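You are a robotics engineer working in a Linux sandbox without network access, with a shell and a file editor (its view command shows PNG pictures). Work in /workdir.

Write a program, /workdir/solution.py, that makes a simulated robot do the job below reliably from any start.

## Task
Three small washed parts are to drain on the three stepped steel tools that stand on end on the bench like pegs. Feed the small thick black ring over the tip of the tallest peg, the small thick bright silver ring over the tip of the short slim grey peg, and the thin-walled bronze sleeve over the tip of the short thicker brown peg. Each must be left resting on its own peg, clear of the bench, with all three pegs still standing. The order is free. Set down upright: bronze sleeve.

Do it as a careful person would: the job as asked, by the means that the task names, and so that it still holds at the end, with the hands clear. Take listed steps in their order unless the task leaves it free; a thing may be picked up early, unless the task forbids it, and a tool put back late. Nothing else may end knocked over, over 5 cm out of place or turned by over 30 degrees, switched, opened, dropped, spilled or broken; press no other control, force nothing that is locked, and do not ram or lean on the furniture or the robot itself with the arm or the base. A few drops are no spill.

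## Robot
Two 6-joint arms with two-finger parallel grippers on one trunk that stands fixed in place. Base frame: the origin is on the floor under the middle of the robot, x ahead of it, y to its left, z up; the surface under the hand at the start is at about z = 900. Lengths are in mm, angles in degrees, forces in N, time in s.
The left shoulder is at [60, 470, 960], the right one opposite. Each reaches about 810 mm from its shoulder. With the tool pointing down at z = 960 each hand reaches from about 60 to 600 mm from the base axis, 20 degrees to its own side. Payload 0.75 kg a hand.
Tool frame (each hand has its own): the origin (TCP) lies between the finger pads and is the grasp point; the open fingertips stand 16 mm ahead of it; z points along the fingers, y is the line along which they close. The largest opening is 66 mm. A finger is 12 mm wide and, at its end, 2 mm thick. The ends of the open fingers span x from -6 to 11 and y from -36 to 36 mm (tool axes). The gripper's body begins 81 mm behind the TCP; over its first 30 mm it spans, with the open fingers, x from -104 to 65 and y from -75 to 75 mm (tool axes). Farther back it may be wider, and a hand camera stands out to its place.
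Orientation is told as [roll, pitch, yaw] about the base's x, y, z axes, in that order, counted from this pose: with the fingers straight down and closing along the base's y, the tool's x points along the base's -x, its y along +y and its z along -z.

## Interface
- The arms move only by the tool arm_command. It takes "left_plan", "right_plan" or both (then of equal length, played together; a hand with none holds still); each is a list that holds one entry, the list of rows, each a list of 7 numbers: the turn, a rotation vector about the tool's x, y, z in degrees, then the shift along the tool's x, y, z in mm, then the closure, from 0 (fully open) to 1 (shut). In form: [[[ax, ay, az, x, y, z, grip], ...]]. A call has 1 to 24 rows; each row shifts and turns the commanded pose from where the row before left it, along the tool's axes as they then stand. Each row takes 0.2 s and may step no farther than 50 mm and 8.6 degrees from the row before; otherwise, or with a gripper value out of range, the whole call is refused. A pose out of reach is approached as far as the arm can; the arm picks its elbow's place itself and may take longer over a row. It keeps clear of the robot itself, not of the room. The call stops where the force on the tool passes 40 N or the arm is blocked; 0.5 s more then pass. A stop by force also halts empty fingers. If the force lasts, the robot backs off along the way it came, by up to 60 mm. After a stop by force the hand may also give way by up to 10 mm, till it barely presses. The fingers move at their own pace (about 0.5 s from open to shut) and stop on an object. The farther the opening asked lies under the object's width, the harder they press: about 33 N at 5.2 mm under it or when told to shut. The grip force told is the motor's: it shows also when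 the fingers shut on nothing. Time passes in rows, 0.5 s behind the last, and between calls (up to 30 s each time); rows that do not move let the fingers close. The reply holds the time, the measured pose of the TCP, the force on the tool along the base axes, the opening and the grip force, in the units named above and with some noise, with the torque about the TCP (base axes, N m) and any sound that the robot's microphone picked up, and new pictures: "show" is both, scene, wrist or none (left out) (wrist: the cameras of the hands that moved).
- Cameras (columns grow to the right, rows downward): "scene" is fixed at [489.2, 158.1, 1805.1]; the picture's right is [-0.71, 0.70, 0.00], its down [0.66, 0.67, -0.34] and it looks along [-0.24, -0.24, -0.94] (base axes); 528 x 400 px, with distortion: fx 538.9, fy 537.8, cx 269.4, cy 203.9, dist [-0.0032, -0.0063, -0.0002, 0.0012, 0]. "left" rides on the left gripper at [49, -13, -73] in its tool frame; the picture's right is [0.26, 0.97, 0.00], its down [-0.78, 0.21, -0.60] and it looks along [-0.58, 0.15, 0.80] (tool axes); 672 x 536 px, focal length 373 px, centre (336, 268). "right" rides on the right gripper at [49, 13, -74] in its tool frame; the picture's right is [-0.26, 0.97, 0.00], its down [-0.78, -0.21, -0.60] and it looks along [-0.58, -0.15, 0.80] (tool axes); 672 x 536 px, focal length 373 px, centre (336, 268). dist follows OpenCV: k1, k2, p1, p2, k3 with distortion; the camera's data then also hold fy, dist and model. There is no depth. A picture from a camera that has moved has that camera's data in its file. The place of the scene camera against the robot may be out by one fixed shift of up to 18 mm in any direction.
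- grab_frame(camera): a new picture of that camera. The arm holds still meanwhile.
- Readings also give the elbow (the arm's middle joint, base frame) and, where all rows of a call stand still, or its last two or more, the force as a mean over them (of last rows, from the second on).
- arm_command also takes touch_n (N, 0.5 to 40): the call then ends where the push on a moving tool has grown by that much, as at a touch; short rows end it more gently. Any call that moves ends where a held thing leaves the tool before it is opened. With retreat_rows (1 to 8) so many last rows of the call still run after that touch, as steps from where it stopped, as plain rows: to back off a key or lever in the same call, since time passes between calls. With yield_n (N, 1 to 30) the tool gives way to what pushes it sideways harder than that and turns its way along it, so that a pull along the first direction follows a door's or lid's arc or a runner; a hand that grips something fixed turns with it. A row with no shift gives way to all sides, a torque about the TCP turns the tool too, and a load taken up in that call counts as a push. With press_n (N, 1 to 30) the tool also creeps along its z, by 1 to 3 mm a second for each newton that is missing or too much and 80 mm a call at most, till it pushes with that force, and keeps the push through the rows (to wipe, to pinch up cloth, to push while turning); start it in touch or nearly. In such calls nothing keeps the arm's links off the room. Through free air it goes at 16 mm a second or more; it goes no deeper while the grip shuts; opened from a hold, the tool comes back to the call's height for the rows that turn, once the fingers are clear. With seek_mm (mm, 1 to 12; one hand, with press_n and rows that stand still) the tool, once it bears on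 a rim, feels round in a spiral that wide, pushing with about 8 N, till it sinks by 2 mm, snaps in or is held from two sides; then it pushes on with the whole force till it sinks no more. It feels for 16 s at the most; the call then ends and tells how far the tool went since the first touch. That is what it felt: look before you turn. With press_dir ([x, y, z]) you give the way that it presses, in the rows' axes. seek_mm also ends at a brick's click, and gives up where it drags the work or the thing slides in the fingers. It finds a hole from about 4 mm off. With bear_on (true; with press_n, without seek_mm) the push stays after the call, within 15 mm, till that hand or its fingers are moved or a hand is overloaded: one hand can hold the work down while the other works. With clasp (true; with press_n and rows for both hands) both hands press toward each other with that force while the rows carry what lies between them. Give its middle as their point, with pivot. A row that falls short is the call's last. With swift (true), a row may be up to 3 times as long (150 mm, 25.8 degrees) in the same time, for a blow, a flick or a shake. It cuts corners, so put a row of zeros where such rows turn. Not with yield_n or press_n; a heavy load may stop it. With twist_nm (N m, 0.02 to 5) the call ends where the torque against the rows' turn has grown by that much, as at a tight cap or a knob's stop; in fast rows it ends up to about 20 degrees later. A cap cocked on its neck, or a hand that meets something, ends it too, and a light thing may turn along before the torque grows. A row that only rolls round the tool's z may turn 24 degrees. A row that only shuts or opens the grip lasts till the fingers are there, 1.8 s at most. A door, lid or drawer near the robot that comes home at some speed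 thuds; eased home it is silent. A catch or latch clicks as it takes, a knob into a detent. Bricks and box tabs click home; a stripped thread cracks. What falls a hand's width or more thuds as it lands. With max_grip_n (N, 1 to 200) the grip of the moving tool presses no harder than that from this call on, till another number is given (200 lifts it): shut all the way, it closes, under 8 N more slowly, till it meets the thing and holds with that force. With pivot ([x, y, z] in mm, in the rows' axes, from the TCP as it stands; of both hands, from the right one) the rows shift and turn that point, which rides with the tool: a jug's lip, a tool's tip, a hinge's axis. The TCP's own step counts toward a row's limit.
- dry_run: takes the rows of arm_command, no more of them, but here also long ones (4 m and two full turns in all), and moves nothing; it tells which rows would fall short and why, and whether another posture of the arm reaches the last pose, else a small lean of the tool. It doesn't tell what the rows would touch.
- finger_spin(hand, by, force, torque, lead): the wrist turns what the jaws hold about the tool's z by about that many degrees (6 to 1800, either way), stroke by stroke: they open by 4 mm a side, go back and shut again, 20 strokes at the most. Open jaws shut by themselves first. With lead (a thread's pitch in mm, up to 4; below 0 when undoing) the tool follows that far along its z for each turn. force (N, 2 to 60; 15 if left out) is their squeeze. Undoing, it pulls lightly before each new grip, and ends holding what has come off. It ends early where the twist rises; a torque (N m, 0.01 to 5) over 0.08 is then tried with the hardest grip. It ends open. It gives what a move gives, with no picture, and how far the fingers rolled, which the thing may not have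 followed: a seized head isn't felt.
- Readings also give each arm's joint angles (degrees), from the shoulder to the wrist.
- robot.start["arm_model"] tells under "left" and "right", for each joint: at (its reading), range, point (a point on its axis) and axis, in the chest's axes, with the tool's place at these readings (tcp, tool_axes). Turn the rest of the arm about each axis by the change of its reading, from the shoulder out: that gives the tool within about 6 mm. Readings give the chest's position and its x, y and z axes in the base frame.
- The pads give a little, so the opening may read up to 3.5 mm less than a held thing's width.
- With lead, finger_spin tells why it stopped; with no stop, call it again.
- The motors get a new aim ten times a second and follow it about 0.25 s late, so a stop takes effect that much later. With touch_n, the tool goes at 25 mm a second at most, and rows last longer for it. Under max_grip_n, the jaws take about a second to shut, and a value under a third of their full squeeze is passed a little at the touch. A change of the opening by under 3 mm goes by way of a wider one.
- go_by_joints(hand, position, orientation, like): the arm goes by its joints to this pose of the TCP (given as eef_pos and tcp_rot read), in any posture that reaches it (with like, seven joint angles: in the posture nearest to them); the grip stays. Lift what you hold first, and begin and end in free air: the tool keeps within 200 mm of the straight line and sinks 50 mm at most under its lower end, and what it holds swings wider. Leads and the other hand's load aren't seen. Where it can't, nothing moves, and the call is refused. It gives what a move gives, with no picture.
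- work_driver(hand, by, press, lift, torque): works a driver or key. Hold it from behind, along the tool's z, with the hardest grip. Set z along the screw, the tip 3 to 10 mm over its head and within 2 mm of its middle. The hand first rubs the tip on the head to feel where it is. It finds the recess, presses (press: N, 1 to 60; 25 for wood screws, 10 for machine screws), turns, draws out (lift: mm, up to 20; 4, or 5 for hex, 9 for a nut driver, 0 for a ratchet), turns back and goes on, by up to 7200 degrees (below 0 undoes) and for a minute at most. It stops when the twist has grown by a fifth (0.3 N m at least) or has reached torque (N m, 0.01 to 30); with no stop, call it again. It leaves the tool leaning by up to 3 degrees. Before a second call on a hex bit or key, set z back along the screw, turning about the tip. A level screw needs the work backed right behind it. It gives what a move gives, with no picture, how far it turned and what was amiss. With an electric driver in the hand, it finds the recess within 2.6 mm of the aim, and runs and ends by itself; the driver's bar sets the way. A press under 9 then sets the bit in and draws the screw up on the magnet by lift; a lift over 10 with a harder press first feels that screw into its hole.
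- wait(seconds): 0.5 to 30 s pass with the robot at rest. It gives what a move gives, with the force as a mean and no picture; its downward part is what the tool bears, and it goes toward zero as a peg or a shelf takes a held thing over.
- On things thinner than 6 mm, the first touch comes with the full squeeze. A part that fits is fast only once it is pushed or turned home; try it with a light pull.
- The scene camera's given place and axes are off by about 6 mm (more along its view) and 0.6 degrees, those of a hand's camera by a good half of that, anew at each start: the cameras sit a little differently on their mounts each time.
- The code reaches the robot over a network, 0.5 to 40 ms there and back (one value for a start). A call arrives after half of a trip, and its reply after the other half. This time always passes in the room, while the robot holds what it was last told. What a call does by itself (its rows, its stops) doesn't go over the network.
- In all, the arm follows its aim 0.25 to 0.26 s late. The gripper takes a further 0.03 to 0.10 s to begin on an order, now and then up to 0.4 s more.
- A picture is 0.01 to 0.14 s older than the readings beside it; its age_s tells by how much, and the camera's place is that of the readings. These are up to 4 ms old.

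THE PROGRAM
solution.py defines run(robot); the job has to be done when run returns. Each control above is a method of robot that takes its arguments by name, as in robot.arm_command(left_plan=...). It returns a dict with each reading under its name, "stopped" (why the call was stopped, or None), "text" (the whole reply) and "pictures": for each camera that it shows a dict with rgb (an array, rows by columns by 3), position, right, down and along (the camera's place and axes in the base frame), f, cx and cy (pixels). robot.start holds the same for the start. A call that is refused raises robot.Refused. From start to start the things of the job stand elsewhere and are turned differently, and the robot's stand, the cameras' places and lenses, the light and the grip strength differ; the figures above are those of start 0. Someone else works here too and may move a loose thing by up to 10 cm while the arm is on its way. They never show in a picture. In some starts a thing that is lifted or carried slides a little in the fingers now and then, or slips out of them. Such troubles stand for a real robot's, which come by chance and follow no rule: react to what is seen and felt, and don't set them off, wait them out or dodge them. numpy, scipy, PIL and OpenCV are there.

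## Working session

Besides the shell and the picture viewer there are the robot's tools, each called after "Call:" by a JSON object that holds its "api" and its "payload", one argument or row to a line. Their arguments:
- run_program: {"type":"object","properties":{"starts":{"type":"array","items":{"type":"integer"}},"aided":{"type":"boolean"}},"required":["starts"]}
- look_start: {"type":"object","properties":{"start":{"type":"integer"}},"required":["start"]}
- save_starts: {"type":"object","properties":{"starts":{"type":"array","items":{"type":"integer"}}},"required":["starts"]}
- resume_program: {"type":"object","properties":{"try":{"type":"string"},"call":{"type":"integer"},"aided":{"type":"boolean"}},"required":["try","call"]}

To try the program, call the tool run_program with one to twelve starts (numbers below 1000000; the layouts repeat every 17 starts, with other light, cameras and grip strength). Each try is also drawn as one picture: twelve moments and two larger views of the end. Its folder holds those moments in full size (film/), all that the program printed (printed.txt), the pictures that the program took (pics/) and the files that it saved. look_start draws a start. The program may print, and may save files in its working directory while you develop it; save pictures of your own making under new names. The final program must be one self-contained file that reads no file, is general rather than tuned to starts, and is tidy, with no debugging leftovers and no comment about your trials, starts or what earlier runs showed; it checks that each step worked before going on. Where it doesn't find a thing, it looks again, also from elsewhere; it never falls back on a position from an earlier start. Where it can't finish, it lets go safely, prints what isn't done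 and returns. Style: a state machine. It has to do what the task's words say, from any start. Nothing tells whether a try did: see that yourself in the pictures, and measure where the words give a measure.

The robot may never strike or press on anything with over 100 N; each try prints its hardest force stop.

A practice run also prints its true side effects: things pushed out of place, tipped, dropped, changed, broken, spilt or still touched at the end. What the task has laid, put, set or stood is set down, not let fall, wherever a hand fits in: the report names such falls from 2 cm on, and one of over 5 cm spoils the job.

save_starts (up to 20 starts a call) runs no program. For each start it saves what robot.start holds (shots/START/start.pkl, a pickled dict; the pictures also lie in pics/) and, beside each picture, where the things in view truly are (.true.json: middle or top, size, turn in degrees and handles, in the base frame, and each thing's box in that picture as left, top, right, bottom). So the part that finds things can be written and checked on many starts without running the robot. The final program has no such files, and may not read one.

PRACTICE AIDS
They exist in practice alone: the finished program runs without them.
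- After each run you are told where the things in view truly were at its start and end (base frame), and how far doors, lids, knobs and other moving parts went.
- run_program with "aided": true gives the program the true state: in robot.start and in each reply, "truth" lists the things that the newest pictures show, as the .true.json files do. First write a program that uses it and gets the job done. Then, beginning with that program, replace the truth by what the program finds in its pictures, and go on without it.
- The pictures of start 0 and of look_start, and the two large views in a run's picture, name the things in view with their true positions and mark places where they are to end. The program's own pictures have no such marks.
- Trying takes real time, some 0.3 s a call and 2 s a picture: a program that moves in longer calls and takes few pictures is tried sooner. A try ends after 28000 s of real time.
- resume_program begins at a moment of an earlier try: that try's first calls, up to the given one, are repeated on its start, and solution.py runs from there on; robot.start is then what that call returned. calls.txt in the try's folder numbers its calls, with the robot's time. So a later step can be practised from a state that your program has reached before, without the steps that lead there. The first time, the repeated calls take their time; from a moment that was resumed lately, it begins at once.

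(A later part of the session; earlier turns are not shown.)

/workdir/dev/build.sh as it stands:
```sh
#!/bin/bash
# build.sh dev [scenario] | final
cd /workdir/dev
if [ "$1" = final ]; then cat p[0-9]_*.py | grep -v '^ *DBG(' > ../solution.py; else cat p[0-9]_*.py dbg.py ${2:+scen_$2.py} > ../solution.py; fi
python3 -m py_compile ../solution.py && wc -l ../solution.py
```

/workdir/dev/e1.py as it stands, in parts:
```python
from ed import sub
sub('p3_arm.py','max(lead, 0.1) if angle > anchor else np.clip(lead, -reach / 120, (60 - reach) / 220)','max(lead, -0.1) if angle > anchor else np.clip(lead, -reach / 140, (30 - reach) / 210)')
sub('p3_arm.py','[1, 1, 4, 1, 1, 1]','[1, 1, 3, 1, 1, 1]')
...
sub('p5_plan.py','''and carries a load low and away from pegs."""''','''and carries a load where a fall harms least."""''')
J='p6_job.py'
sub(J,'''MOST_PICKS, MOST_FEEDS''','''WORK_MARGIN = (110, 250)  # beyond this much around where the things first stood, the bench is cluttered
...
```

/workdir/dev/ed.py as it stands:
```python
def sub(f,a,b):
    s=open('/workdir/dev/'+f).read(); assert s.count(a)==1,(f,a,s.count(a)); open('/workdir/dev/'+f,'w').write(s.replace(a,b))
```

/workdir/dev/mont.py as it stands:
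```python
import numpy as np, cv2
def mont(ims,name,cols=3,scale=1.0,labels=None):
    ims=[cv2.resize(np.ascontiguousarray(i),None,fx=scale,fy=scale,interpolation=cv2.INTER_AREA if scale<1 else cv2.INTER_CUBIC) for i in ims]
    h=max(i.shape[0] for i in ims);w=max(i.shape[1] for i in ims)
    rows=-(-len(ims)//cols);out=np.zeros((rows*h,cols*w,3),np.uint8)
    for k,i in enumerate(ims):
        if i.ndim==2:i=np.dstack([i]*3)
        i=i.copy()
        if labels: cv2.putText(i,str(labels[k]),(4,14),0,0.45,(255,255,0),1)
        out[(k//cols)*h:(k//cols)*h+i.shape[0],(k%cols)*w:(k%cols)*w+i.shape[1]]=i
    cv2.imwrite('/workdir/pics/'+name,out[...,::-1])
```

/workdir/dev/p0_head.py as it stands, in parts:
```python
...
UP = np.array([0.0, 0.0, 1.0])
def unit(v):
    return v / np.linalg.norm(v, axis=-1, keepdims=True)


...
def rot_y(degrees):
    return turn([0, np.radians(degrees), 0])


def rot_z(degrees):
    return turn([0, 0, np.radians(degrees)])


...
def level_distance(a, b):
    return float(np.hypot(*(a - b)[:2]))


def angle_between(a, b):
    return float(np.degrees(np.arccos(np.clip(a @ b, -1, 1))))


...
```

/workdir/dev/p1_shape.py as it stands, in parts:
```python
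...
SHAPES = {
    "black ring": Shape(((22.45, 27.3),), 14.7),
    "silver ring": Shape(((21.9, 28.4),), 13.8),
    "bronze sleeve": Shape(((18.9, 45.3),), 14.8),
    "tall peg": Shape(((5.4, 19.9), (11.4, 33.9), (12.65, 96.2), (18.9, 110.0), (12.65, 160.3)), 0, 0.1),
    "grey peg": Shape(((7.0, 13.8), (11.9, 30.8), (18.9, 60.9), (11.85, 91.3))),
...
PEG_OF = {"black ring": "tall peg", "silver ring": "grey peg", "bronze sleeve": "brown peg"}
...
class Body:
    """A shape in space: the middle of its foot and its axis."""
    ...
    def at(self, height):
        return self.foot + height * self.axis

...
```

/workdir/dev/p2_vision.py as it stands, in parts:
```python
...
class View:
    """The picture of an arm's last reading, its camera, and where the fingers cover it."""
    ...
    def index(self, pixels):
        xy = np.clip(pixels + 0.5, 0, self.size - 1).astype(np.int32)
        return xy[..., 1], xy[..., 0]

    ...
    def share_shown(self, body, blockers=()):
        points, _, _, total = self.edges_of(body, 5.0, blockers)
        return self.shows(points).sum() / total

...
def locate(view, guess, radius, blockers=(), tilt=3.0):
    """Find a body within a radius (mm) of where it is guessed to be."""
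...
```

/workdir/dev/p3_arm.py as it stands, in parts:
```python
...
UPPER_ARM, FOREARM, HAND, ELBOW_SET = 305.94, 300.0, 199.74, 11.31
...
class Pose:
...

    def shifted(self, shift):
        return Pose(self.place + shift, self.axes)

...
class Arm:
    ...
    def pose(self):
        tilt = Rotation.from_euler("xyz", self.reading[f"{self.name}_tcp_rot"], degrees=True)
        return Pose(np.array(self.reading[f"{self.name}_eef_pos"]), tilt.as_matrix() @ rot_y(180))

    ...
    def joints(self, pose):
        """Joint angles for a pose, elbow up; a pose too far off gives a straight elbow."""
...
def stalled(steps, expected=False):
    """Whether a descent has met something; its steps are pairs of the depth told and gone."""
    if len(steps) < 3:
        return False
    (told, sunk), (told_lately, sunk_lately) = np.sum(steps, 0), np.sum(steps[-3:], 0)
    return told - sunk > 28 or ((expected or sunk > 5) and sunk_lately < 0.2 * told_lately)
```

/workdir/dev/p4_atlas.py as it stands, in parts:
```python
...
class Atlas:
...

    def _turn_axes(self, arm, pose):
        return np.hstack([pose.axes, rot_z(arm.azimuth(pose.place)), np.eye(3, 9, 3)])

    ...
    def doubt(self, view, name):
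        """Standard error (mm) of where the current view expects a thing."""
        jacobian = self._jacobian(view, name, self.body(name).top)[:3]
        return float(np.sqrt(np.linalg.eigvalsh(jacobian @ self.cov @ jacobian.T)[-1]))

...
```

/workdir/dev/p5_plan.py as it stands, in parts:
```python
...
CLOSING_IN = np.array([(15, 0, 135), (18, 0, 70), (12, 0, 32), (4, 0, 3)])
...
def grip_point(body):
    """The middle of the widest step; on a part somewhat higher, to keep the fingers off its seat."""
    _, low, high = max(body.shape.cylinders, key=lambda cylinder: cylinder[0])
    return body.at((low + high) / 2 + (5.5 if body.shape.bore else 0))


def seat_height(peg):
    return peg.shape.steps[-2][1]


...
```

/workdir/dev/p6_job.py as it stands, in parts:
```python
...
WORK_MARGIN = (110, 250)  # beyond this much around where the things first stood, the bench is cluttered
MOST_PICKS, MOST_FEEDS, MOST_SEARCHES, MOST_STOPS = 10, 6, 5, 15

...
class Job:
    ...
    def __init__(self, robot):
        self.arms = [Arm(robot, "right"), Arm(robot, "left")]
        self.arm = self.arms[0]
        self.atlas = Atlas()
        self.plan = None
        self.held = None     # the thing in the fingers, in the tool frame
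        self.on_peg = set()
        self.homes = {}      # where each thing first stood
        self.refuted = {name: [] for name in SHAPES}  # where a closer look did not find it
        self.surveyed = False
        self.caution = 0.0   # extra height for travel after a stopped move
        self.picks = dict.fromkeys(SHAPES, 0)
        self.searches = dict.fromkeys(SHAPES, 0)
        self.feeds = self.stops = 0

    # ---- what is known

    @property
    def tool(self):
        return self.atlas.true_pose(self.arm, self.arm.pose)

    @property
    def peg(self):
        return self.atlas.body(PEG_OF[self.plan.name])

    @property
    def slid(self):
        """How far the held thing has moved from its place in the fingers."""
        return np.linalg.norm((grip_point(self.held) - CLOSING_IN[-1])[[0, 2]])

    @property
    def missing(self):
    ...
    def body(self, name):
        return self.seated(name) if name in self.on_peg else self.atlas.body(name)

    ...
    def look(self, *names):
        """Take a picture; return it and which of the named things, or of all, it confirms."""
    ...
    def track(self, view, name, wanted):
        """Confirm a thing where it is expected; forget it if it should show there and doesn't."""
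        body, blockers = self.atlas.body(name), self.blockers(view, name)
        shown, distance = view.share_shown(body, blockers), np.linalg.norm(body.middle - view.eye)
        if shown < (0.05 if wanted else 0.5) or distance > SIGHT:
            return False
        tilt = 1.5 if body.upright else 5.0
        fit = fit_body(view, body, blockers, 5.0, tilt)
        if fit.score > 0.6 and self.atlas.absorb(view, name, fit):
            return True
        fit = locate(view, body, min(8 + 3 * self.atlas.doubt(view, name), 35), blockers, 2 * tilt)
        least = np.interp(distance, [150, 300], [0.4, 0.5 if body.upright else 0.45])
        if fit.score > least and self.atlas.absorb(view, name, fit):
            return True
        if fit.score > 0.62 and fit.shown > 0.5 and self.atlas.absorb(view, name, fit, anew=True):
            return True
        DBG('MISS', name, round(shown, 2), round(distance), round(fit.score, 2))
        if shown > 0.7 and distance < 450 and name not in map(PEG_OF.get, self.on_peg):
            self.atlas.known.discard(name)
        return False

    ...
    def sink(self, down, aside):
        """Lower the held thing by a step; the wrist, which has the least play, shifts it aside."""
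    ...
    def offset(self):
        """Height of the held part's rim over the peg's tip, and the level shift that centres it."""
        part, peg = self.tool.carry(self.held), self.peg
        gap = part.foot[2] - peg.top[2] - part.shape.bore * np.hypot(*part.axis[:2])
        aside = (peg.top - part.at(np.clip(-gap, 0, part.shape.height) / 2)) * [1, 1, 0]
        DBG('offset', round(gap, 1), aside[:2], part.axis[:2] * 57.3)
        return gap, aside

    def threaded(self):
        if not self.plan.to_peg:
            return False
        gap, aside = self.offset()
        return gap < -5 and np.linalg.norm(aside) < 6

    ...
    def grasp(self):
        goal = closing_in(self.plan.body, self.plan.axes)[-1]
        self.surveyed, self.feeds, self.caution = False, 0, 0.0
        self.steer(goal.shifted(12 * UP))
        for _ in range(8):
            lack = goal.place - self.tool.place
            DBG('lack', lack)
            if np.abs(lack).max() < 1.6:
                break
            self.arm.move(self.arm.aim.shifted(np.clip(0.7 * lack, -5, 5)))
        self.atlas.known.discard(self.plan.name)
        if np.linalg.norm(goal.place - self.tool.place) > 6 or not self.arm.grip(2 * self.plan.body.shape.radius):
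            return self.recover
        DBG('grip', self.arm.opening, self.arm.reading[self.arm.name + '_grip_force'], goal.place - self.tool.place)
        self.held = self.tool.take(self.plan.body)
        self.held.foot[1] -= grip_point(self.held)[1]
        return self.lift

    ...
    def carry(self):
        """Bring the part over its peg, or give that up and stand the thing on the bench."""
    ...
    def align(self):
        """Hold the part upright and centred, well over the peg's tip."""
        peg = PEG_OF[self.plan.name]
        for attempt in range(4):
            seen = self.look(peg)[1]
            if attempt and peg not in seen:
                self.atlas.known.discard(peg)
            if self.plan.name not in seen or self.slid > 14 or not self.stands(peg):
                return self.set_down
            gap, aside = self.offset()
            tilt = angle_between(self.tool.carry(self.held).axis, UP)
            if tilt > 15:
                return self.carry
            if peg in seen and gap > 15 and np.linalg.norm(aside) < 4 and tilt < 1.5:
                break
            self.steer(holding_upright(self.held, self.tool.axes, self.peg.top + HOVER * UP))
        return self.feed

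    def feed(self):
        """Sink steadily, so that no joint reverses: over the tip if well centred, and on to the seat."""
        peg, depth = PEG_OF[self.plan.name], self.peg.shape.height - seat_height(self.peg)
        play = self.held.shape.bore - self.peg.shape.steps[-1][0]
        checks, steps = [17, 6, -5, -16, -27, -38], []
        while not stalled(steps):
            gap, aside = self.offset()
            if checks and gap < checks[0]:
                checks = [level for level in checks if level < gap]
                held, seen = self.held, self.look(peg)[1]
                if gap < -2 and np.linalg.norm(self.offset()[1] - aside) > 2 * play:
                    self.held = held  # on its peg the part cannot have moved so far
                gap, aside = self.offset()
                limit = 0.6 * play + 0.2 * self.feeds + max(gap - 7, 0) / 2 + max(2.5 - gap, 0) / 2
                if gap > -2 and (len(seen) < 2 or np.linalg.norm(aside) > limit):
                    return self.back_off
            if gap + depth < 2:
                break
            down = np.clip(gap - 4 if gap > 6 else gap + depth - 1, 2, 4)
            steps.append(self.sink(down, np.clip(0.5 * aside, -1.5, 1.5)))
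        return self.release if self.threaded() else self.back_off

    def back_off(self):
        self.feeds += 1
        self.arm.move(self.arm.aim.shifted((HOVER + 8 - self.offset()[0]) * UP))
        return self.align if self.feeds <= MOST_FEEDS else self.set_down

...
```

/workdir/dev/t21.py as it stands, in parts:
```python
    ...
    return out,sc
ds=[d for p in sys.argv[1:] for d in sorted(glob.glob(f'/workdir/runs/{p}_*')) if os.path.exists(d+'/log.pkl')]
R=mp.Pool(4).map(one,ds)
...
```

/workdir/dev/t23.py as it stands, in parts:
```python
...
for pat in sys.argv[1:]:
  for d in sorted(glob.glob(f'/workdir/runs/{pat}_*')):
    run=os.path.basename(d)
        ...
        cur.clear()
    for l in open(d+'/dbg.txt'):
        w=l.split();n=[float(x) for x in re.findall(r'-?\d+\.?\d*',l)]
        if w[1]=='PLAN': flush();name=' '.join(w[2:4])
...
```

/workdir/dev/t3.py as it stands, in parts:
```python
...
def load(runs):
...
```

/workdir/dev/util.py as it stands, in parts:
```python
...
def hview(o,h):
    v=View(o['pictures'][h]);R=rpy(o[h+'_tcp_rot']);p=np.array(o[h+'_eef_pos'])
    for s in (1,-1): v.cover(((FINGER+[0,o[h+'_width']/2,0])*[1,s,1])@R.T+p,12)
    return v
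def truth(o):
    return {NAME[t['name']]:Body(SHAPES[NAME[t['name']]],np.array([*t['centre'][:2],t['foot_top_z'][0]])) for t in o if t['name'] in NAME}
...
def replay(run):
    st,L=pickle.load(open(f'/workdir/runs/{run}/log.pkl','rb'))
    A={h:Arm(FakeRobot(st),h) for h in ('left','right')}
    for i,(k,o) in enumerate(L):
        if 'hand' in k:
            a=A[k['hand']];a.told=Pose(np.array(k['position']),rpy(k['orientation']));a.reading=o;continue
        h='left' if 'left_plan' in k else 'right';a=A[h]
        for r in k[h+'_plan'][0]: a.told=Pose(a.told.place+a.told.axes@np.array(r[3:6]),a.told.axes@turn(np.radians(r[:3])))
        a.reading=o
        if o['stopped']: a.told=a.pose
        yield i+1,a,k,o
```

```bash
cd /workdir/dev; cat > t24.py <<'P'
# forward error against height over the tip
from util import *
import re
G=[]
for pat in sys.argv[1:]:
  for d in sorted(glob.glob(f'/workdir/runs/{pat}_*')):
    run=os.path.basename(d)
    if not os.path.exists(d+'/log.pkl'): continue
    Q={i:(a.pose,a.inward) for i,a,k,o in replay(run)}
    T=None;st=None
    for l in open(d+'/dbg.txt'):
        w=l.split();n=[float(x) for x in re.findall(r'-?\d+\.?\d*',l)]
        if w[1]=='PLAN': name=' '.join(w[2:4]);cur=[];G.append((run,name,cur))
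        if w[1]=='STATE': st=w[2]
        if w[1]=='TRUE': T=n
        if w[1]=='offset' and T and T[0]==n[0] and 0<T[1]<36 and T[5]==0 and np.hypot(*n[2:4])<4 and abs(T[1]-n[1])<4 and np.hypot(*T[2:4])<8:
            p,inw=Q[int(n[0])];f=unit(-p.axes[:2,0])
            est=np.array(n[2:4])-SHAPES[name].height/2*np.radians(n[4:6])
            cur.append([T[1]+SHAPES[name].height/2,f@(np.array(T[2:4])-est),T[1]-n[1],min(T[4],180-T[4]),np.hypot(*n[4:6]),angle_between(p.axes[:,2],-UP),T[1]]);T=None
for name in PEG_OF:
    g=[np.array(c) for r,n,c in G if n==name and len(c)>2]
    X=np.vstack([c-c.mean(0) for c in g]);A=np.vstack(g);tau=X[:,0]@X[:,1]/(X[:,0]@X[:,0])
    L=A[A[:,6]<7]
    print(name,len(g),'tau deg %.2f'%np.degrees(tau),'low fwd %.2f sd %.2f gap %.2f'%(L[:,1].mean(),L[:,1].std(),L[:,2].mean()),'at rim %.2f'%(L[:,1]-tau*L[:,0]).mean(),'corr fwd/gap %.2f'%np.corrcoef(L[:,1],L[:,2])[0,1])
    for t in range(4): M=L[np.minimum(L[:,3],3)==t];print('    true tilt',t,len(M),M[:,[1,2,4,5]].mean(0),M[:,1].std().round(2))
P
python3 t24.py 009 010 011 012 015 016 017
```

```text
black ring 36 tau deg 0.55 low fwd 0.58 sd 0.65 gap 0.12 at rim 0.42 corr fwd/gap 0.40
    true tilt 0 4 [ 0.68  0.35  0.75 27.87] 0.32
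    true tilt 1 15 [ 0.42 -0.07  1.07 31.76] 0.5
    true tilt 2 16 [ 0.59  0.31  1.71 40.68] 0.77
    true tilt 3 8 [ 0.82  0.    1.55 44.58] 0.67
silver ring 40 tau deg -0.18 low fwd 0.58 sd 0.82 gap 0.53 at rim 0.63 corr fwd/gap 0.57
    true tilt 0 10 [ 0.25  0.57  0.66 34.74] 0.38
    true tilt 1 16 [ 0.31  0.22  1.05 30.8 ] 0.83
    true tilt 2 8 [ 0.79  0.93  1.52 36.33] 0.72
    true tilt 3 6 [ 1.56  0.8   1.74 39.96] 0.61
bronze sleeve 41 tau deg -0.06 low fwd 0.48 sd 0.63 gap 0.72 at rim 0.50 corr fwd/gap 0.53
    true tilt 0 14 [ 0.42  0.77  0.42 26.7 ] 0.62
    true tilt 1 22 [ 0.39  0.78  0.79 27.79] 0.5
    true tilt 2 0 [nan nan nan nan] nan
    true tilt 3 4 [ 1.12  0.23  2.47 25.21] 0.84/workdir/dev/t24.py:25: RuntimeWarning: Mean of empty slice.
  for t in range(4): M=L[np.minimum(L[:,3],3)==t];print('    true tilt',t,len(M),M[:,[1,2,4,5]].mean(0),M[:,1].std().round(2))
numpy/_core/_methods.py:136: RuntimeWarning: invalid value encountered in divide
  ret = um.true_divide(
numpy/_core/_methods.py:222: RuntimeWarning: Degrees of freedom <= 0 for slice
  ret = _var(a, axis=axis, dtype=dtype, out=out, ddof=ddof,
numpy/_core/_methods.py:180: RuntimeWarning: invalid value encountered in divide
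  arrmean = um.true_divide(arrmean, div, out=arrmean,
numpy/_core/_methods.py:214: RuntimeWarning: invalid value encountered in scalar divide
  ret = ret.dtype.type(ret / rcount)
```

```bash
cd /workdir/dev && python3 - <<'P'
from ed import sub
s=open('p6_job.py').read()
a=s.index('    def feed(self):');b=s.index('    def back_off(self):')
s=s[:a]+'''    def feed(self):
        """Sink steadily, so that no joint reverses: over the tip, and on to the seat."""
        depth = self.peg.shape.height - seat_height(self.peg)
        checks, steps = [level for level in FEED_CHECKS if level + depth > 8], []
        while not stalled(steps):
            gap, aside = self.offset()
            if checks and gap < checks[0]:
                checks = [level for level in checks if level < gap]
                if not self.feeds_well():
                    return self.back_off
                gap, aside = self.offset()
            if gap + depth < 2:
                break
            down = np.clip(gap - 4 if gap > 6 else gap + depth - 1, 2, 3 if abs(gap) < 6 else 4)
            steps.append(self.sink(down, np.clip(0.5 * aside, -1.5, 1.5)))
        return self.release if self.threaded() else self.back_off

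'''+s[b:]
open('p6_job.py','w').write(s)
sub('p6_job.py','''        aside = (peg.top - part.at(np.clip(-gap, 0, part.shape.height) / 2)) * [1, 1, 0]
''','''        aside = (peg.top - part.at(np.clip(-gap, 0, part.shape.height) / 2)) * [1, 1, 0]
        aside += self.trim * self.tool.ahead
''')
sub('p6_job.py','''    def threaded(self):''','''    def feeds_well(self):
        """Look whether the part is centred over the tip, or is passing it without catching."""
        held, seen = self.held, self.look(PEG_OF[self.plan.name])[1]
        gap, aside = self.offset()
        axis = self.tool.carry(self.held).axis
        if angle_between(axis, UP) > 5.5:
            if gap < 2:  # the side of the rim that caught has risen
                self.trim -= 0.7 * np.sign(axis @ self.tool.ahead)
            return False
        if -6 < gap < 2 and (self.held.foot - held.foot) @ held.axis > 2:
            return False
        play = held.shape.bore - self.peg.shape.steps[-1][0]
        limit = 0.6 * play + 0.2 * self.feeds + np.clip(abs(gap - 4.5) / 2 - 1, 0, 3.5)
        return np.linalg.norm(aside) < limit and (len(seen) == 2 or gap < 0)

    def threaded(self):''')
sub('p6_job.py','''        self.surveyed, self.feeds, self.caution = False, 0, 0.0
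''','''        self.surveyed, self.feeds, self.caution, self.trim = False, 0, 0.0, DEPTH_BIAS
''')
sub('p6_job.py','''        self.caution = 0.0   # extra height for travel after a stopped move
''','''        self.caution = 0.0   # extra height for travel after a stopped move
        self.trim = 0.0      # how far to aim beyond where the peg's tip is seen
''')
sub('p6_job.py','''MOST_PICKS,''','''FEED_CHECKS = (17, 6, -1, -6, -16, -27, -38)  # heights of the rim over the tip at which to look
DEPTH_BIAS = 0.5  # against the held part, a peg looks this much nearer than it is
MOST_PICKS,''')
sub('p3_arm.py','''    def shifted(self, shift):
        return Pose(''','''    @property
    def ahead(self):
        """The level direction in which the camera faces."""
        return np.cross(self.axes[:, 1], UP)

    def shifted(self, shift):
        return Pose(''')
sub('p4_atlas.py','''    def _turn_axes(''','''    def loosen(self, name):
        """Trust a thing's place less, so that the next sighting decides."""
        self.cov[self.slots[name], self.slots[name]] += 9.0 ** 2

    def _turn_axes(''')
sub('p6_job.py','''        peg = PEG_OF[self.plan.name]
        for attempt in range(4):
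''','''        peg, seen = PEG_OF[self.plan.name], set()
        for attempt in range(4):
            if peg not in seen:
                self.atlas.loosen(peg)
''')
sub('p6_job.py','''        fit = locate(view, body, min(8 + 3 * self.atlas.doubt(view, name), 35), blockers, 2 * tilt)
        least = np.interp(distance, [150, 300], [0.4, 0.5 if body.upright else 0.45])
''','''        doubt = self.atlas.doubt(view, name)
        fit = locate(view, body, min(8 + 3 * doubt, 35), blockers, 2 * tilt)
        least = np.interp(doubt, [1.5, 3], [0.4, 0.5 if body.upright else 0.45])
''')
P
./build.sh dev; sed -n '/def track(self/,/def track_seated/p' p6_job.py; awk '$1>=63 && $1<=70' ../runs/017_start44/dbg.txt | cut -c1-120;  awk '$1>=3 && $1<=30 && /tall|black/' ../runs/017_start44/dbg.txt | cut -c1-120
```

```text
1535 ../solution.py
    def track(self, view, name, wanted):
        """Confirm a thing where it is expected; forget it if it should show there and doesn't."""
        body, blockers = self.atlas.body(name), self.blockers(view, name)
        shown, distance = view.share_shown(body, blockers), np.linalg.norm(body.middle - view.eye)
        if shown < (0.05 if wanted else 0.5) or distance > SIGHT:
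            return False
        tilt = 1.5 if body.upright else 5.0
        fit = fit_body(view, body, blockers, 5.0, tilt)
        if fit.score > 0.6 and self.atlas.absorb(view, name, fit):
            return True
        doubt = self.atlas.doubt(view, name)
        fit = locate(view, body, min(8 + 3 * doubt, 35), blockers, 2 * tilt)
        least = np.interp(doubt, [1.5, 3], [0.4, 0.5 if body.upright else 0.45])
        if fit.score > least and self.atlas.absorb(view, name, fit):
            return True
        if fit.score > 0.62 and fit.shown > 0.5 and self.atlas.absorb(view, name, fit, anew=True):
            return True
        DBG('MISS', name, round(shown, 2), round(distance), round(fit.score, 2))
        if shown > 0.7 and distance < 450 and name not in map(PEG_OF.get, self.on_peg):
            self.atlas.known.discard(name)
        return False

    def track_seated(self, view, part):
63 absorb black ring False 0.88 1.0 [-0.1 -2.3  2.  -0.   0.1] 1.5
63 absorb grey peg False 0.63 1.0 [-2.  -1.1  0.  -0.3  0.2] 1.5
63 STATE survey
65 absorb black ring False 0.86 1.0 [-11.8 -11.7  -4.5  -0.6   0.5] 11.8
65 absorb grey peg False 0.67 1.0 [-13.3  -4.2  -1.2  -1.    0.1] 12.3
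65 adopt tall peg 0.79 [439.7  26.6 982.4] [-0.  0.  1.] True
65 absorb tall peg True 0.64 1.0 [ 0.   0.   2.3 -0.6  0.4] 1.2
68 absorb brown peg False 0.7 1.0 [-0.  -2.4  0.2 -0.5 -0.1] 1.1
68 absorb silver ring False 0.81 1.0 [-0.  -0.1 -0.3 -0.2  0.1] 0.1
68 absorb grey peg False 0.72 1.0 [-22.2 -11.7   0.7  -0.7  -0.2] 28.7
68 absorb grey peg True 0.72 1.0 [ 0.   0.   0.7 -0.7 -0.2] 0.3
68 absorb tall peg False 0.67 1.0 [-13.1  -9.9  -1.   -0.1  -0.1] 17.9
68 absorb black ring False 0.82 1.0 [ 1.4  1.6 -0.  -0.1 -0.1] 0.8
70 absorb bronze sleeve False 0.89 1.0 [-1.1 -2.6 -1.9 -0.1 -0. ] 0.9
70 absorb brown peg False 0.71 1.0 [ 0.  -0.8  0.8 -0.4 -0.4] 0.4
70 absorb silver ring False 0.8 0.94 [ 0.4  0.4  0.  -0.2  0.2] 0.2
70 absorb grey peg False 0.68 1.0 [-0.  -0.2 -0.  -0.2 -0.3] 0.1
70 absorb tall peg False 0.64 1.0 [-0.7 -1.3 -0.1 -0.  -0.2] 0.4
70 STATE search
70 STATE choose
70 PLAN bronze sleeve right 2.9 28 True
70 STATE approach
6 adopt black ring 0.74 [366.1  59.3 918.6] [-0.   0.1  1. ] True
6 absorb black ring True 0.81 1.0 [ 0.   0.   5.  -0.1  4.1] 1.3
8 absorb black ring False 0.8 1.0 [ 2.3  3.9  2.5 -0.6  0.8] 0.7
15 absorb black ring False 0.86 0.66 [12.  22.9 -3.4 -0.3 -0.1] 5.1
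15 adopt tall peg 0.65 [425.6   9.5 980.7] [ 0. -0.  1.] True
15 absorb tall peg True 0.65 1.0 [ 0.   0.   0.6  0.1 -0. ] 0.1
21 absorb tall peg False 0.6 1.0 [-1.  -1.2  0.5 -0.5 -0.8] 0.8
24 absorb black ring False 0.83 1.0 [ 1.6  0.2 -0.2 -0.4  0.1] 0.2
24 absorb tall peg False 0.62 1.0 [1.3 2.  1.9 0.4 0.3] 1.1
24 PLAN black ring left 1.7 40 True
26 absorb black ring False 0.89 1.0 [17.   8.8  7.5 -0.7  0.4] 26.6
26 absorb black ring True 0.89 1.0 [ 0.   0.   7.5 -0.7  0.4] 4.3
26 absorb tall peg False 0.62 1.0 [19.6 17.3  1.5 -0.6  1.1] 31.9
26 absorb tall peg True 0.62 1.0 [ 0.   0.   1.5 -0.6  1.1] 2.3
26 PLAN black ring left 2.8 40 True
28 absorb black ring False 0.88 1.0 [ 0.9 -0.9 -0.1  0.1 -0.3] 1.1
28 absorb tall peg False 0.59 1.0 [ 1.  -0.6 -0.  -0.1  0.5] 1.4
30 absorb black ring False 0.88 1.0 [-1.4  0.4 -0.2  0.2 -0.6] 1.5
30 absorb tall peg False 0.64 1.0 [ 1.4 -0.2 -0.5 -0.1  0.4] 2.3
```

```bash
cd /workdir/dev && cat > t25.py <<'P'
# dataset: sightings in the tool frame with the true places
from util import *
import multiprocessing as mp
cv2.setNumThreads(1)
def one(d):
    run=os.path.basename(d);out=[];last={}
    for i,a,k,o in replay(run):
        if not o.get('pictures') or i>260: continue
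        if a.name in last and np.linalg.norm(last[a.name]-a.pose.place)<30: continue
        last[a.name]=a.pose.place
        v=View(a);T=truth([t for t in o['truth'] if t.get('tilt',0) in(0,180)])
        for n,b in T.items():
            bl=[(x,4) for m,x in T.items() if m!=n]
            if abs(b.foot[2]-900)>1.5 or v.share_shown(b,bl)<.6 or np.linalg.norm(b.middle-v.eye)>430: continue
            if any(level_distance(b.foot,x.foot)<20 for x,_ in bl): continue
            f=locate(v,b,12+.08*np.linalg.norm(b.middle-v.eye),(),5.)
            if f.score>.62: out.append((run,i,a.name,a.shoulder,a.joints(a.pose),a.pose.place,a.pose.axes,n,np.r_[b.foot[:2],900+b.shape.height],f.body.top,f.body.axis,f.spread,v.eye,f.score))
    return out
ds=[d for p in sys.argv[1:] for d in sorted(glob.glob(f'/workdir/runs/{p}_*')) if os.path.exists(d+'/log.pkl')]
R=sum(mp.Pool(2).map(one,ds,1),[]);pickle.dump(R,open('sight.pkl','wb'));print(len(R))
P
OMP_NUM_THREADS=1 OPENBLAS_NUM_THREADS=1 timeout 560 python3 t25.py 011 012 016 017
cat > t26.py <<'P'
# marginal likelihood of arm error models
from util import *
from scipy.optimize import minimize
import scipy.linalg as sl
R=pickle.load(open('sight.pkl','rb'));G={}
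for r in R: G.setdefault((r[0],r[2]),[]).append(r)
def cols(r):
    _,i,h,sh,q,p,A,n,top,ftop,fax,sp,eye,sc=r
    def tw(ax,c): return np.r_[np.cross(ax,top-c),np.cross(ax,UP)[:2]]
    def sf(d): return np.r_[d,0,0]
    Z=rot_z(q[0]);up=Z@rot_y(q[1]+ELBOW_SET);fo=Z@rot_y(q[1]+q[2]);el=sh+UPPER_ARM*up[:,2];wr=el+FOREARM*fo[:,2];w=fo@rot_z(q[3])
    J=[(UP,sh),(Z[:,1],sh),(Z[:,1],el),(fo[:,2],wr),(w[:,1],wr),(A[:,2],wr)]
    D=np.radians(1)
    c={'tool':[tw(a,p)*D for a in A.T],'plane':[tw(a,p)*D for a in Z.T],'shift':[sf(e) for e in np.eye(3)],'tshift':[sf(a) for a in A.T],'pshift':[sf(a) for a in Z.T],
       'vturn':[tw(e,p)*D for e in np.eye(3)],'vshift':[sf(e) for e in np.eye(3)]}
    for k,(a,o) in enumerate(J[:5]): c[f'j{k}']=[tw(a,o)*D];c[f't{k}']=[tw(a,p)*D]
    s=ftop-eye;N=sp[:5,:5]+np.diag([.35,.35,.1,.3*D,.3*D])**2;N[:3,:3]+=.004**2*np.outer(s,s)+.0015**2*(s@s)*np.eye(3)
    return {k:np.array(v).T for k,v in c.items()},np.r_[ftop-top,fax[:2]],N
S=[]
for key,g in G.items():
    g=g[::max(1,len(g)//22)]
    if len(g)<6: continue
    C=[cols(r) for r in g];y=np.concatenate([c[1] for c in C]);N=sl.block_diag(*[c[2] for c in C])
    d=np.array([[np.linalg.norm(a[5]-b[5])+150*np.linalg.norm(a[6]-b[6]) for a in g] for b in g]);K=np.kron(np.exp(-(d/300)**1.5),np.ones((5,5)))
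    B={}
    for k in C[0][0]:
        X=np.vstack([c[0][k] for c in C]);B[k]=X@X.T*(K if k[0]=='v' else 1)
    B['noise']=N;S.append((key,y,B))
def nll(sig,each=False):
    t=0;g=dict.fromkeys(sig,0.);E=[]
    for key,y,B in S:
        K=sum(B[k]*s*s for k,s in sig.items());c=sl.cho_factor(K);Ki=sl.cho_solve(c,np.eye(len(y)));a=Ki@y
        t+=.5*y@a+np.log(np.diag(c[0])).sum();W=Ki-np.outer(a,a);E.append((round(y@a/len(y),1),*key))
        for k in sig: g[k]+=(W*B[k]).sum()*sig[k]**2
    return sorted(E)[-3:] if each else (t,np.array(list(g.values())))
def fit(sig):
    ks=list(sig);r=minimize(lambda x:nll(dict(zip(ks,np.exp(x)))),np.log(list(sig.values())),jac=True,method='L-BFGS-B',bounds=[(-4,3)]*len(ks),options={'maxiter':30})
    s=dict(zip(ks,np.exp(r.x)));print(round(r.fun),{k:round(float(v),2) for k,v in s.items()},nll(s,True))
cur=dict(tool=3,plane=1.5,shift=5,vturn=.8,vshift=3,noise=1)
print(len(S),nll(cur)[0],nll(cur,True));fit(cur)
fit({**cur,'tshift':2,'pshift':2,**{f'j{k}':.5 for k in range(5)}})
fit({**cur,'tshift':2,'pshift':2,**{f'j{k}':.5 for k in range(5)},**{f't{k}':.5 for k in range(5)}})
P
```

```text
1112
```

```bash
cd /workdir/dev && timeout 570 python3 t26.py 2>&1 | sed 's/np.float64//g'
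```

```text
Traceback (most recent call last):
  File "/workdir/dev/t26.py", line 40, in <module>
    print(len(S),nll(cur)[0],nll(cur,True));fit(cur)
                 ~~~^^^^^
  File "/workdir/dev/t26.py", line 32, in nll
    K=sum(B[k]*s*s for k,s in sig.items());c=sl.cho_factor(K);Ki=sl.cho_solve(c,np.eye(len(y)));a=Ki@y
                                             ~~~~~~~~~~~~~^^^
numpy.linalg.LinAlgError: 52-th leading minor of the array is not positive definite
```

```bash
cd /workdir/dev && sed -i 's/np.linalg.norm(a\[5\]-b\[5\])+150\*np.linalg.norm(a\[6\]-b\[6\])/1.25*np.hypot(np.linalg.norm(a[5]-b[5]),150*np.linalg.norm(a[6]-b[6]))/' t26.py && OMP_NUM_THREADS=1 OPENBLAS_NUM_THREADS=1 timeout 570 python3 t26.py 2>&1 | sed 's/np.float64//g' | tail
```

```text
44 -4353.543200740976 [((1.5), '017_start39', 'right'), ((1.5), '017_start44', 'left'), ((1.8), '017_start47', 'right')]
-4951 {'tool': 0.95, 'plane': 1.78, 'shift': 3.56, 'vturn': 0.54, 'vshift': 2.61, 'noise': 0.63} [((3.2), '017_start39', 'right'), ((3.2), '017_start44', 'left'), ((3.7), '017_start47', 'right')]
-6559 {'tool': 1.27, 'plane': 0.19, 'shift': 3.09, 'vturn': 0.03, 'vshift': 0.52, 'noise': 0.63, 'tshift': 2.9, 'pshift': 0.49, 'j0': 0.71, 'j1': 0.12, 'j2': 0.25, 'j3': 2.34, 'j4': 1.33} [((3.4), '012_start16', 'left'), ((4.1), '017_start47', 'right'), ((7.4), '017_start39', 'right')]
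-6564 {'tool': 1.27, 'plane': 0.08, 'shift': 3.12, 'vturn': 0.04, 'vshift': 0.5, 'noise': 0.63, 'tshift': 2.9, 'pshift': 0.33, 'j0': 0.71, 'j1': 0.14, 'j2': 0.24, 'j3': 2.37, 'j4': 1.28, 't0': 0.06, 't1': 0.1, 't2': 0.1, 't3': 0.21, 't4': 0.33} [((3.4), '012_start16', 'left'), ((4.2), '017_start47', 'right'), ((7.4), '017_start39', 'right')]
```

```bash
cd /workdir/dev && python3 - <<'P'
s=open('t26.py').read()
s=s.replace("    for k,(a,o) in enumerate(J[:5]): c[f'j{k}']=[tw(a,o)*D];c[f't{k}']=[tw(a,p)*D]\n",
"""    com=wr+100*A[:,2]-10*A[:,0]
    for k,(a,o) in enumerate(J):
        g=np.cross(com-o,-UP)@a/100
        c[f'j{k}']=c[f'vj{k}']=[tw(a,o)*D];c[f'g{k}']=[tw(a,o)*D*g];c[f's{k}']=[tw(a,o)*D*np.tanh(g/.05)];c[f'q{k}']=[tw(a,o)*D*(q[k]-[0,0,80,0,70,0][k])/60];c[f'wj{k}']=c[f'j{k}']
    c['cam']=[tw(a,eye)*D for a in A.T];c['xy']=c['shift'][:2];c['z']=c['shift'][2:];c['base']=[tw(e,np.array([0,0,960]))*D for e in np.eye(3)]
""").replace("(K if k[0]=='v' else 1)","(K if k[0]=='v' else (K==1) if k[0]=='w' else 1)").replace("if len(g)<6: continue","if len(g)<6 or key==('017_start39','right'): continue")
s=s[:s.index('print(len(S)')]+'''
B0=dict(cam=.4,xy=3,z=3,tshift=2,base=.2,vturn=.1,vshift=.5,noise=.6,**{f'j{k}':.7 for k in range(6)})
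fit(B0)
fit({**B0,**{f'{p}{k}':.2 for k in range(6) for p in('vj','wj')}})
fit({**B0,**{f'{p}{k}':.2 for k in range(1,6) for p in('g','s')},**{f'q{k}':.2 for k in range(6)}})
'''
open('t27.py','w').write(s)
P
OMP_NUM_THREADS=1 OPENBLAS_NUM_THREADS=1 timeout 570 python3 t27.py 2>&1 | sed 's/np.float64//g' | tail
```

```text
-7006 {'cam': 0.17, 'xy': 3.53, 'z': 1.38, 'tshift': 3.01, 'base': 0.18, 'vturn': 0.02, 'vshift': 0.13, 'noise': 0.59, 'j0': 0.67, 'j1': 0.13, 'j2': 0.3, 'j3': 2.39, 'j4': 1.41, 'j5': 2.19} [((3.4), '017_start44', 'left'), ((4.0), '012_start16', 'left'), ((4.8), '017_start47', 'right')]
-6909 {'cam': 0.17, 'xy': 3.59, 'z': 0.25, 'tshift': 3.05, 'base': 0.17, 'vturn': 0.02, 'vshift': 0.02, 'noise': 0.59, 'j0': 0.68, 'j1': 0.13, 'j2': 0.29, 'j3': 2.36, 'j4': 1.39, 'j5': 2.17, 'vj0': 0.02, 'wj0': 0.02, 'vj1': 0.02, 'wj1': 0.02, 'vj2': 0.02, 'wj2': 0.02, 'vj3': 0.02, 'wj3': 0.02, 'vj4': 0.02, 'wj4': 0.02, 'vj5': 0.02, 'wj5': 0.02} [((3.2), '017_start44', 'left'), ((3.9), '012_start16', 'left'), ((4.7), '017_start47', 'right')]
-7007 {'cam': 0.17, 'xy': 3.49, 'z': 1.31, 'tshift': 3.02, 'base': 0.19, 'vturn': 0.02, 'vshift': 0.03, 'noise': 0.59, 'j0': 0.67, 'j1': 0.08, 'j2': 0.25, 'j3': 2.37, 'j4': 1.4, 'j5': 2.18, 'g1': 0.02, 's1': 0.08, 'g2': 0.02, 's2': 0.14, 'g3': 0.02, 's3': 0.02, 'g4': 0.02, 's4': 0.02, 'g5': 0.2, 's5': 0.15, 'q0': 0.06, 'q1': 0.02, 'q2': 0.02, 'q3': 0.02, 'q4': 0.03, 'q5': 0.04} [((3.4), '017_start44', 'left'), ((4.0), '012_start16', 'left'), ((4.8), '017_start47', 'right')]
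```

```bash
cd /workdir/dev && python3 - <<'P'
s=open('t27.py').read()
s=s[:s.index('\nB0=dict')]+'''
import re
sig=dict(cam=.17,xy=3.5,z=1.4,tshift=3,base=.18,j0=.7,j1=.13,j2=.3,j3=2.4,j4=1.4,j5=2.2)
for key,g in G.items():
    if len(g)<8: continue
    C=[cols(r) for r in g];X=np.vstack([np.hstack([c[0][k]*v for k,v in sig.items()]) for c in C]);y=np.concatenate([c[1] for c in C]);W=sl.block_diag(*[np.linalg.inv(c[2]) for c in C])
    sc=np.concatenate([[v]*C[0][0][k].shape[1] for k,v in sig.items()])
    m=np.linalg.solve(X.T@W@X+np.eye(X.shape[1]),X.T@W@y)*sc;out=[];first=False
    for l in open(f'../runs/{key[0]}/dbg.txt'):
        w=l.split();n=[float(x) for x in re.findall(r'-?\\d+\\.?\\d*',l)]
        if w[1]=='PLAN': name=' '.join(w[2:4]);arm=w[4];first=True;out.append('') if arm==key[1] else 0
        if w[1]=='held' and first and arm==key[1]:
            first=False;b=Body(SHAPES[name],np.array(n[3:6])+m[6:9],unit(np.array(n[6:9])));out[-1]=str((grip_point(b)-CLOSING_IN[-1]).round().astype(int))
    t=open(f'../runs/{key[0]}/printed.txt').read()
    print(key[0][:3],key[0][9:],key[1][0],'xyz',m[3:6].round(1),'mount',m[6:9].round(1),'slips',t.count('lost their')+t.count('left the tool'),*[o for o in out if o][:2])
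'''
open('t28.py','w').write(s)
P
OMP_NUM_THREADS=1 timeout 570 python3 t28.py 2>&1 | tail -45
```

```text
011 12 r xyz [-4.2 -1.3  0.2] mount [-3.3 -0.7  1. ] slips 0 [-1  0  1] [-4 -3  2]
011 12 l xyz [ 4.3  0.7 -0.1] mount [ 3.5 -1.1 -4.9] slips 0 [ 4 -3 -4] [ 3 -3 -4]
011 15 l xyz [ 5.3 -0.3 -0.1] mount [ 2.   0.7 -1.4] slips 0 [16  3 10] [ 2  2 -3]
011 15 r xyz [-2.3  2.5 -0.6] mount [ 3.3 -3.6 -1.1] slips 0 [ 4 -6 -1] [ 2 -9 -2]
011 16 l xyz [ 0.   3.3 -0.8] mount [0.7 0.3 1.9] slips 1 [1 1 2] [0 0 2]
011 16 r xyz [-3.2  2.   0.6] mount [ 0.7 -1.4  3.3] slips 1 [ 1 -2  4] [ 0 -4  2]
011 6 l xyz [-4.7  0.8  0.1] mount [-1.8 -1.3  0.7] slips 3 [ 0 -1  0] [ 0 -1  0]
011 6 r xyz [ 0.6  0.2 -1. ] mount [-3.2 -2.8 -0.2] slips 3 [-3 -7 -1] [-5 -5 -1]
012 15 l xyz [ 5.3 -0.  -0.8] mount [ 1.6  1.4 -2. ] slips 3 [-1  3 -4] [ 1  3 -2]
012 15 r xyz [-2.3  1.7  0.5] mount [ 3.2 -3.2 -0.1] slips 3 [ 3 -5 -1]
012 16 l xyz [ 2.1  2.8 -0.2] mount [ 1.6 -0.4  1.4] slips 4 [4 1 1] [3 1 1]
012 16 r xyz [-0.2  4.4 -3.8] mount [-1.3 -2.4 -1.8] slips 4 [-2 -3 -1] [-1 -3 -2]
012 19 r xyz [-3.8  1.3 -2. ] mount [-1.7 -2.   5.7] slips 0 [-1 -5  5] [-1 -3  5]
012 20 l xyz [ 3.4  1.  -1.4] mount [ 3.2 -4.6 -2. ] slips 4 [ 3 -7 -2] [ 3 -7 -3]
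012 20 r xyz [-2.5 -2.2  0.4] mount [ 0.7 -1.2 -3.2] slips 4 [ 1 -3 -3] [ 1 -1 -5]
016 34 l xyz [ 1.2 -1.2 -0.4] mount [-1.4 -0.2  1.5] slips 0 [-1 -1  1]
016 34 r xyz [-0.8 -4.  -0.6] mount [ 5.4 -1.6  0.7] slips 0 [ 3 -4  3] [ 5 -4  0]
016 35 l xyz [-2.   0.6 -1.1] mount [10.2  0.8 -2.6] slips 1 [ 9  2 -3] [9 1 0]
016 35 r xyz [-4.9  3.4 -0.2] mount [1.9 3.9 0.2] slips 1 [4 6 0]
016 36 r xyz [-4.   0.3 -0.8] mount [-1.5  0.8  0.9] slips 1 [-2  0  0] [0 0 1]
016 37 l xyz [ 2.7  1.8 -0.7] mount [ 2.5 -2.1  1.5] slips 0 [ 3 -2  1]
016 37 r xyz [-1.8 -2.4  0.4] mount [ 4.6  0.8 -8.9] slips 0 [ 6  1 -7] [  6   1 -11]
016 38 r xyz [-5.6 -3.6 -0.5] mount [ 3.5  2.8 -0.6] slips 0 [3 5 0] [ 4  4 -1]
016 39 r xyz [-1.3 -2.  -0.4] mount [ 0.2 -2.5 -2.8] slips 0 [ 0 -6 -3] [-1 -6 -4]
016 40 l xyz [-2.9  2.3  0.3] mount [-0.9 -4.3 -2.5] slips 0 [ 0 -8 -4]
016 40 r xyz [ 0.8  3.1 -1.4] mount [-1.7  2.6  3.8] slips 0 [-2  4  5] [0 4 3]
016 41 l xyz [-7.8 -2.  -0.1] mount [ 0.6 -0.3  1.9] slips 0 [1 0 1]
016 41 r xyz [-2.3 -4.9  0.1] mount [ 4.9  3.5 -5.1] slips 0 [ 6  9 -2] [ 5 10 -6]
016 42 l xyz [ 3.2 -0.6 -0.4] mount [-0.9  2.3  1. ] slips 0 [1 4 0]
016 42 r xyz [-2.1  4.7  0.4] mount [-0.3  2.2 -2.1] slips 0 [ 1  6 -3] [ 1  6 -3]
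017 39 r xyz [-2.4 -0.7  1.4] mount [ 0.6 -0.1 -1.7] slips 1 [ 1 -4 -1] [ 0 -3 -3]
017 43 l xyz [-1.7 -3.3 -0.8] mount [-0.6 -2.5  5.4] slips 0 [0 2 4]
017 43 r xyz [-6.4  2.8  0.6] mount [-2.9 -1.6  0.5] slips 0 [-3  0  0] [-1 -1 -1]
017 44 l xyz [-5.   5.1 -0.6] mount [ 4.5 -2.1 -0.2] slips 2 [ 5 -4 -2] [ 6 -4 -1]
017 44 r xyz [-7.   3.7  0.2] mount [-3.8  1.9  1.1] slips 2 [-2  2  0] [-3  2  1]
017 45 r xyz [ 0.8  1.8 -1. ] mount [-2.7  0.2  4.3] slips 0 [-3 -1  2] [-3  0  5]
017 46 r xyz [-3.  -2.1 -0.4] mount [-1.7  3.7  2.9] slips 0 [0 8 3] [0 6 3]
017 47 l xyz [ 2.3 -3.8 -1. ] mount [-2.1  1.5  0.5] slips 1 [-1  3  0] [-3  2  1]
017 47 r xyz [-6.4  3.4 -0.2] mount [ 3.4  2.1 -3.7] slips 1 [ 5  4 -4]
017 48 l xyz [-0.6  3.8 -0.1] mount [-0.3 -3.5  0.8] slips 1 [ 0 -7 -1]
017 48 r xyz [-5.   0.6  0. ] mount [ 3.8  0.1 -1.8] slips 1 [ 4  2 -1] [ 5  1 -2]
017 49 l xyz [ 4.6 -0.1 -0.1] mount [2.  3.2 1.4] slips 0 [1 7 2] [2 6 1]
017 50 l xyz [ 0.4  2.2 -0.4] mount [-4.9 -2.5  2.9] slips 0 [-4 -5  2]
017 50 r xyz [-2.6 -0.7  0.4] mount [-2.3 -2.7  1.2] slips 0 [-2 -7  2] [-1 -7  1]
```

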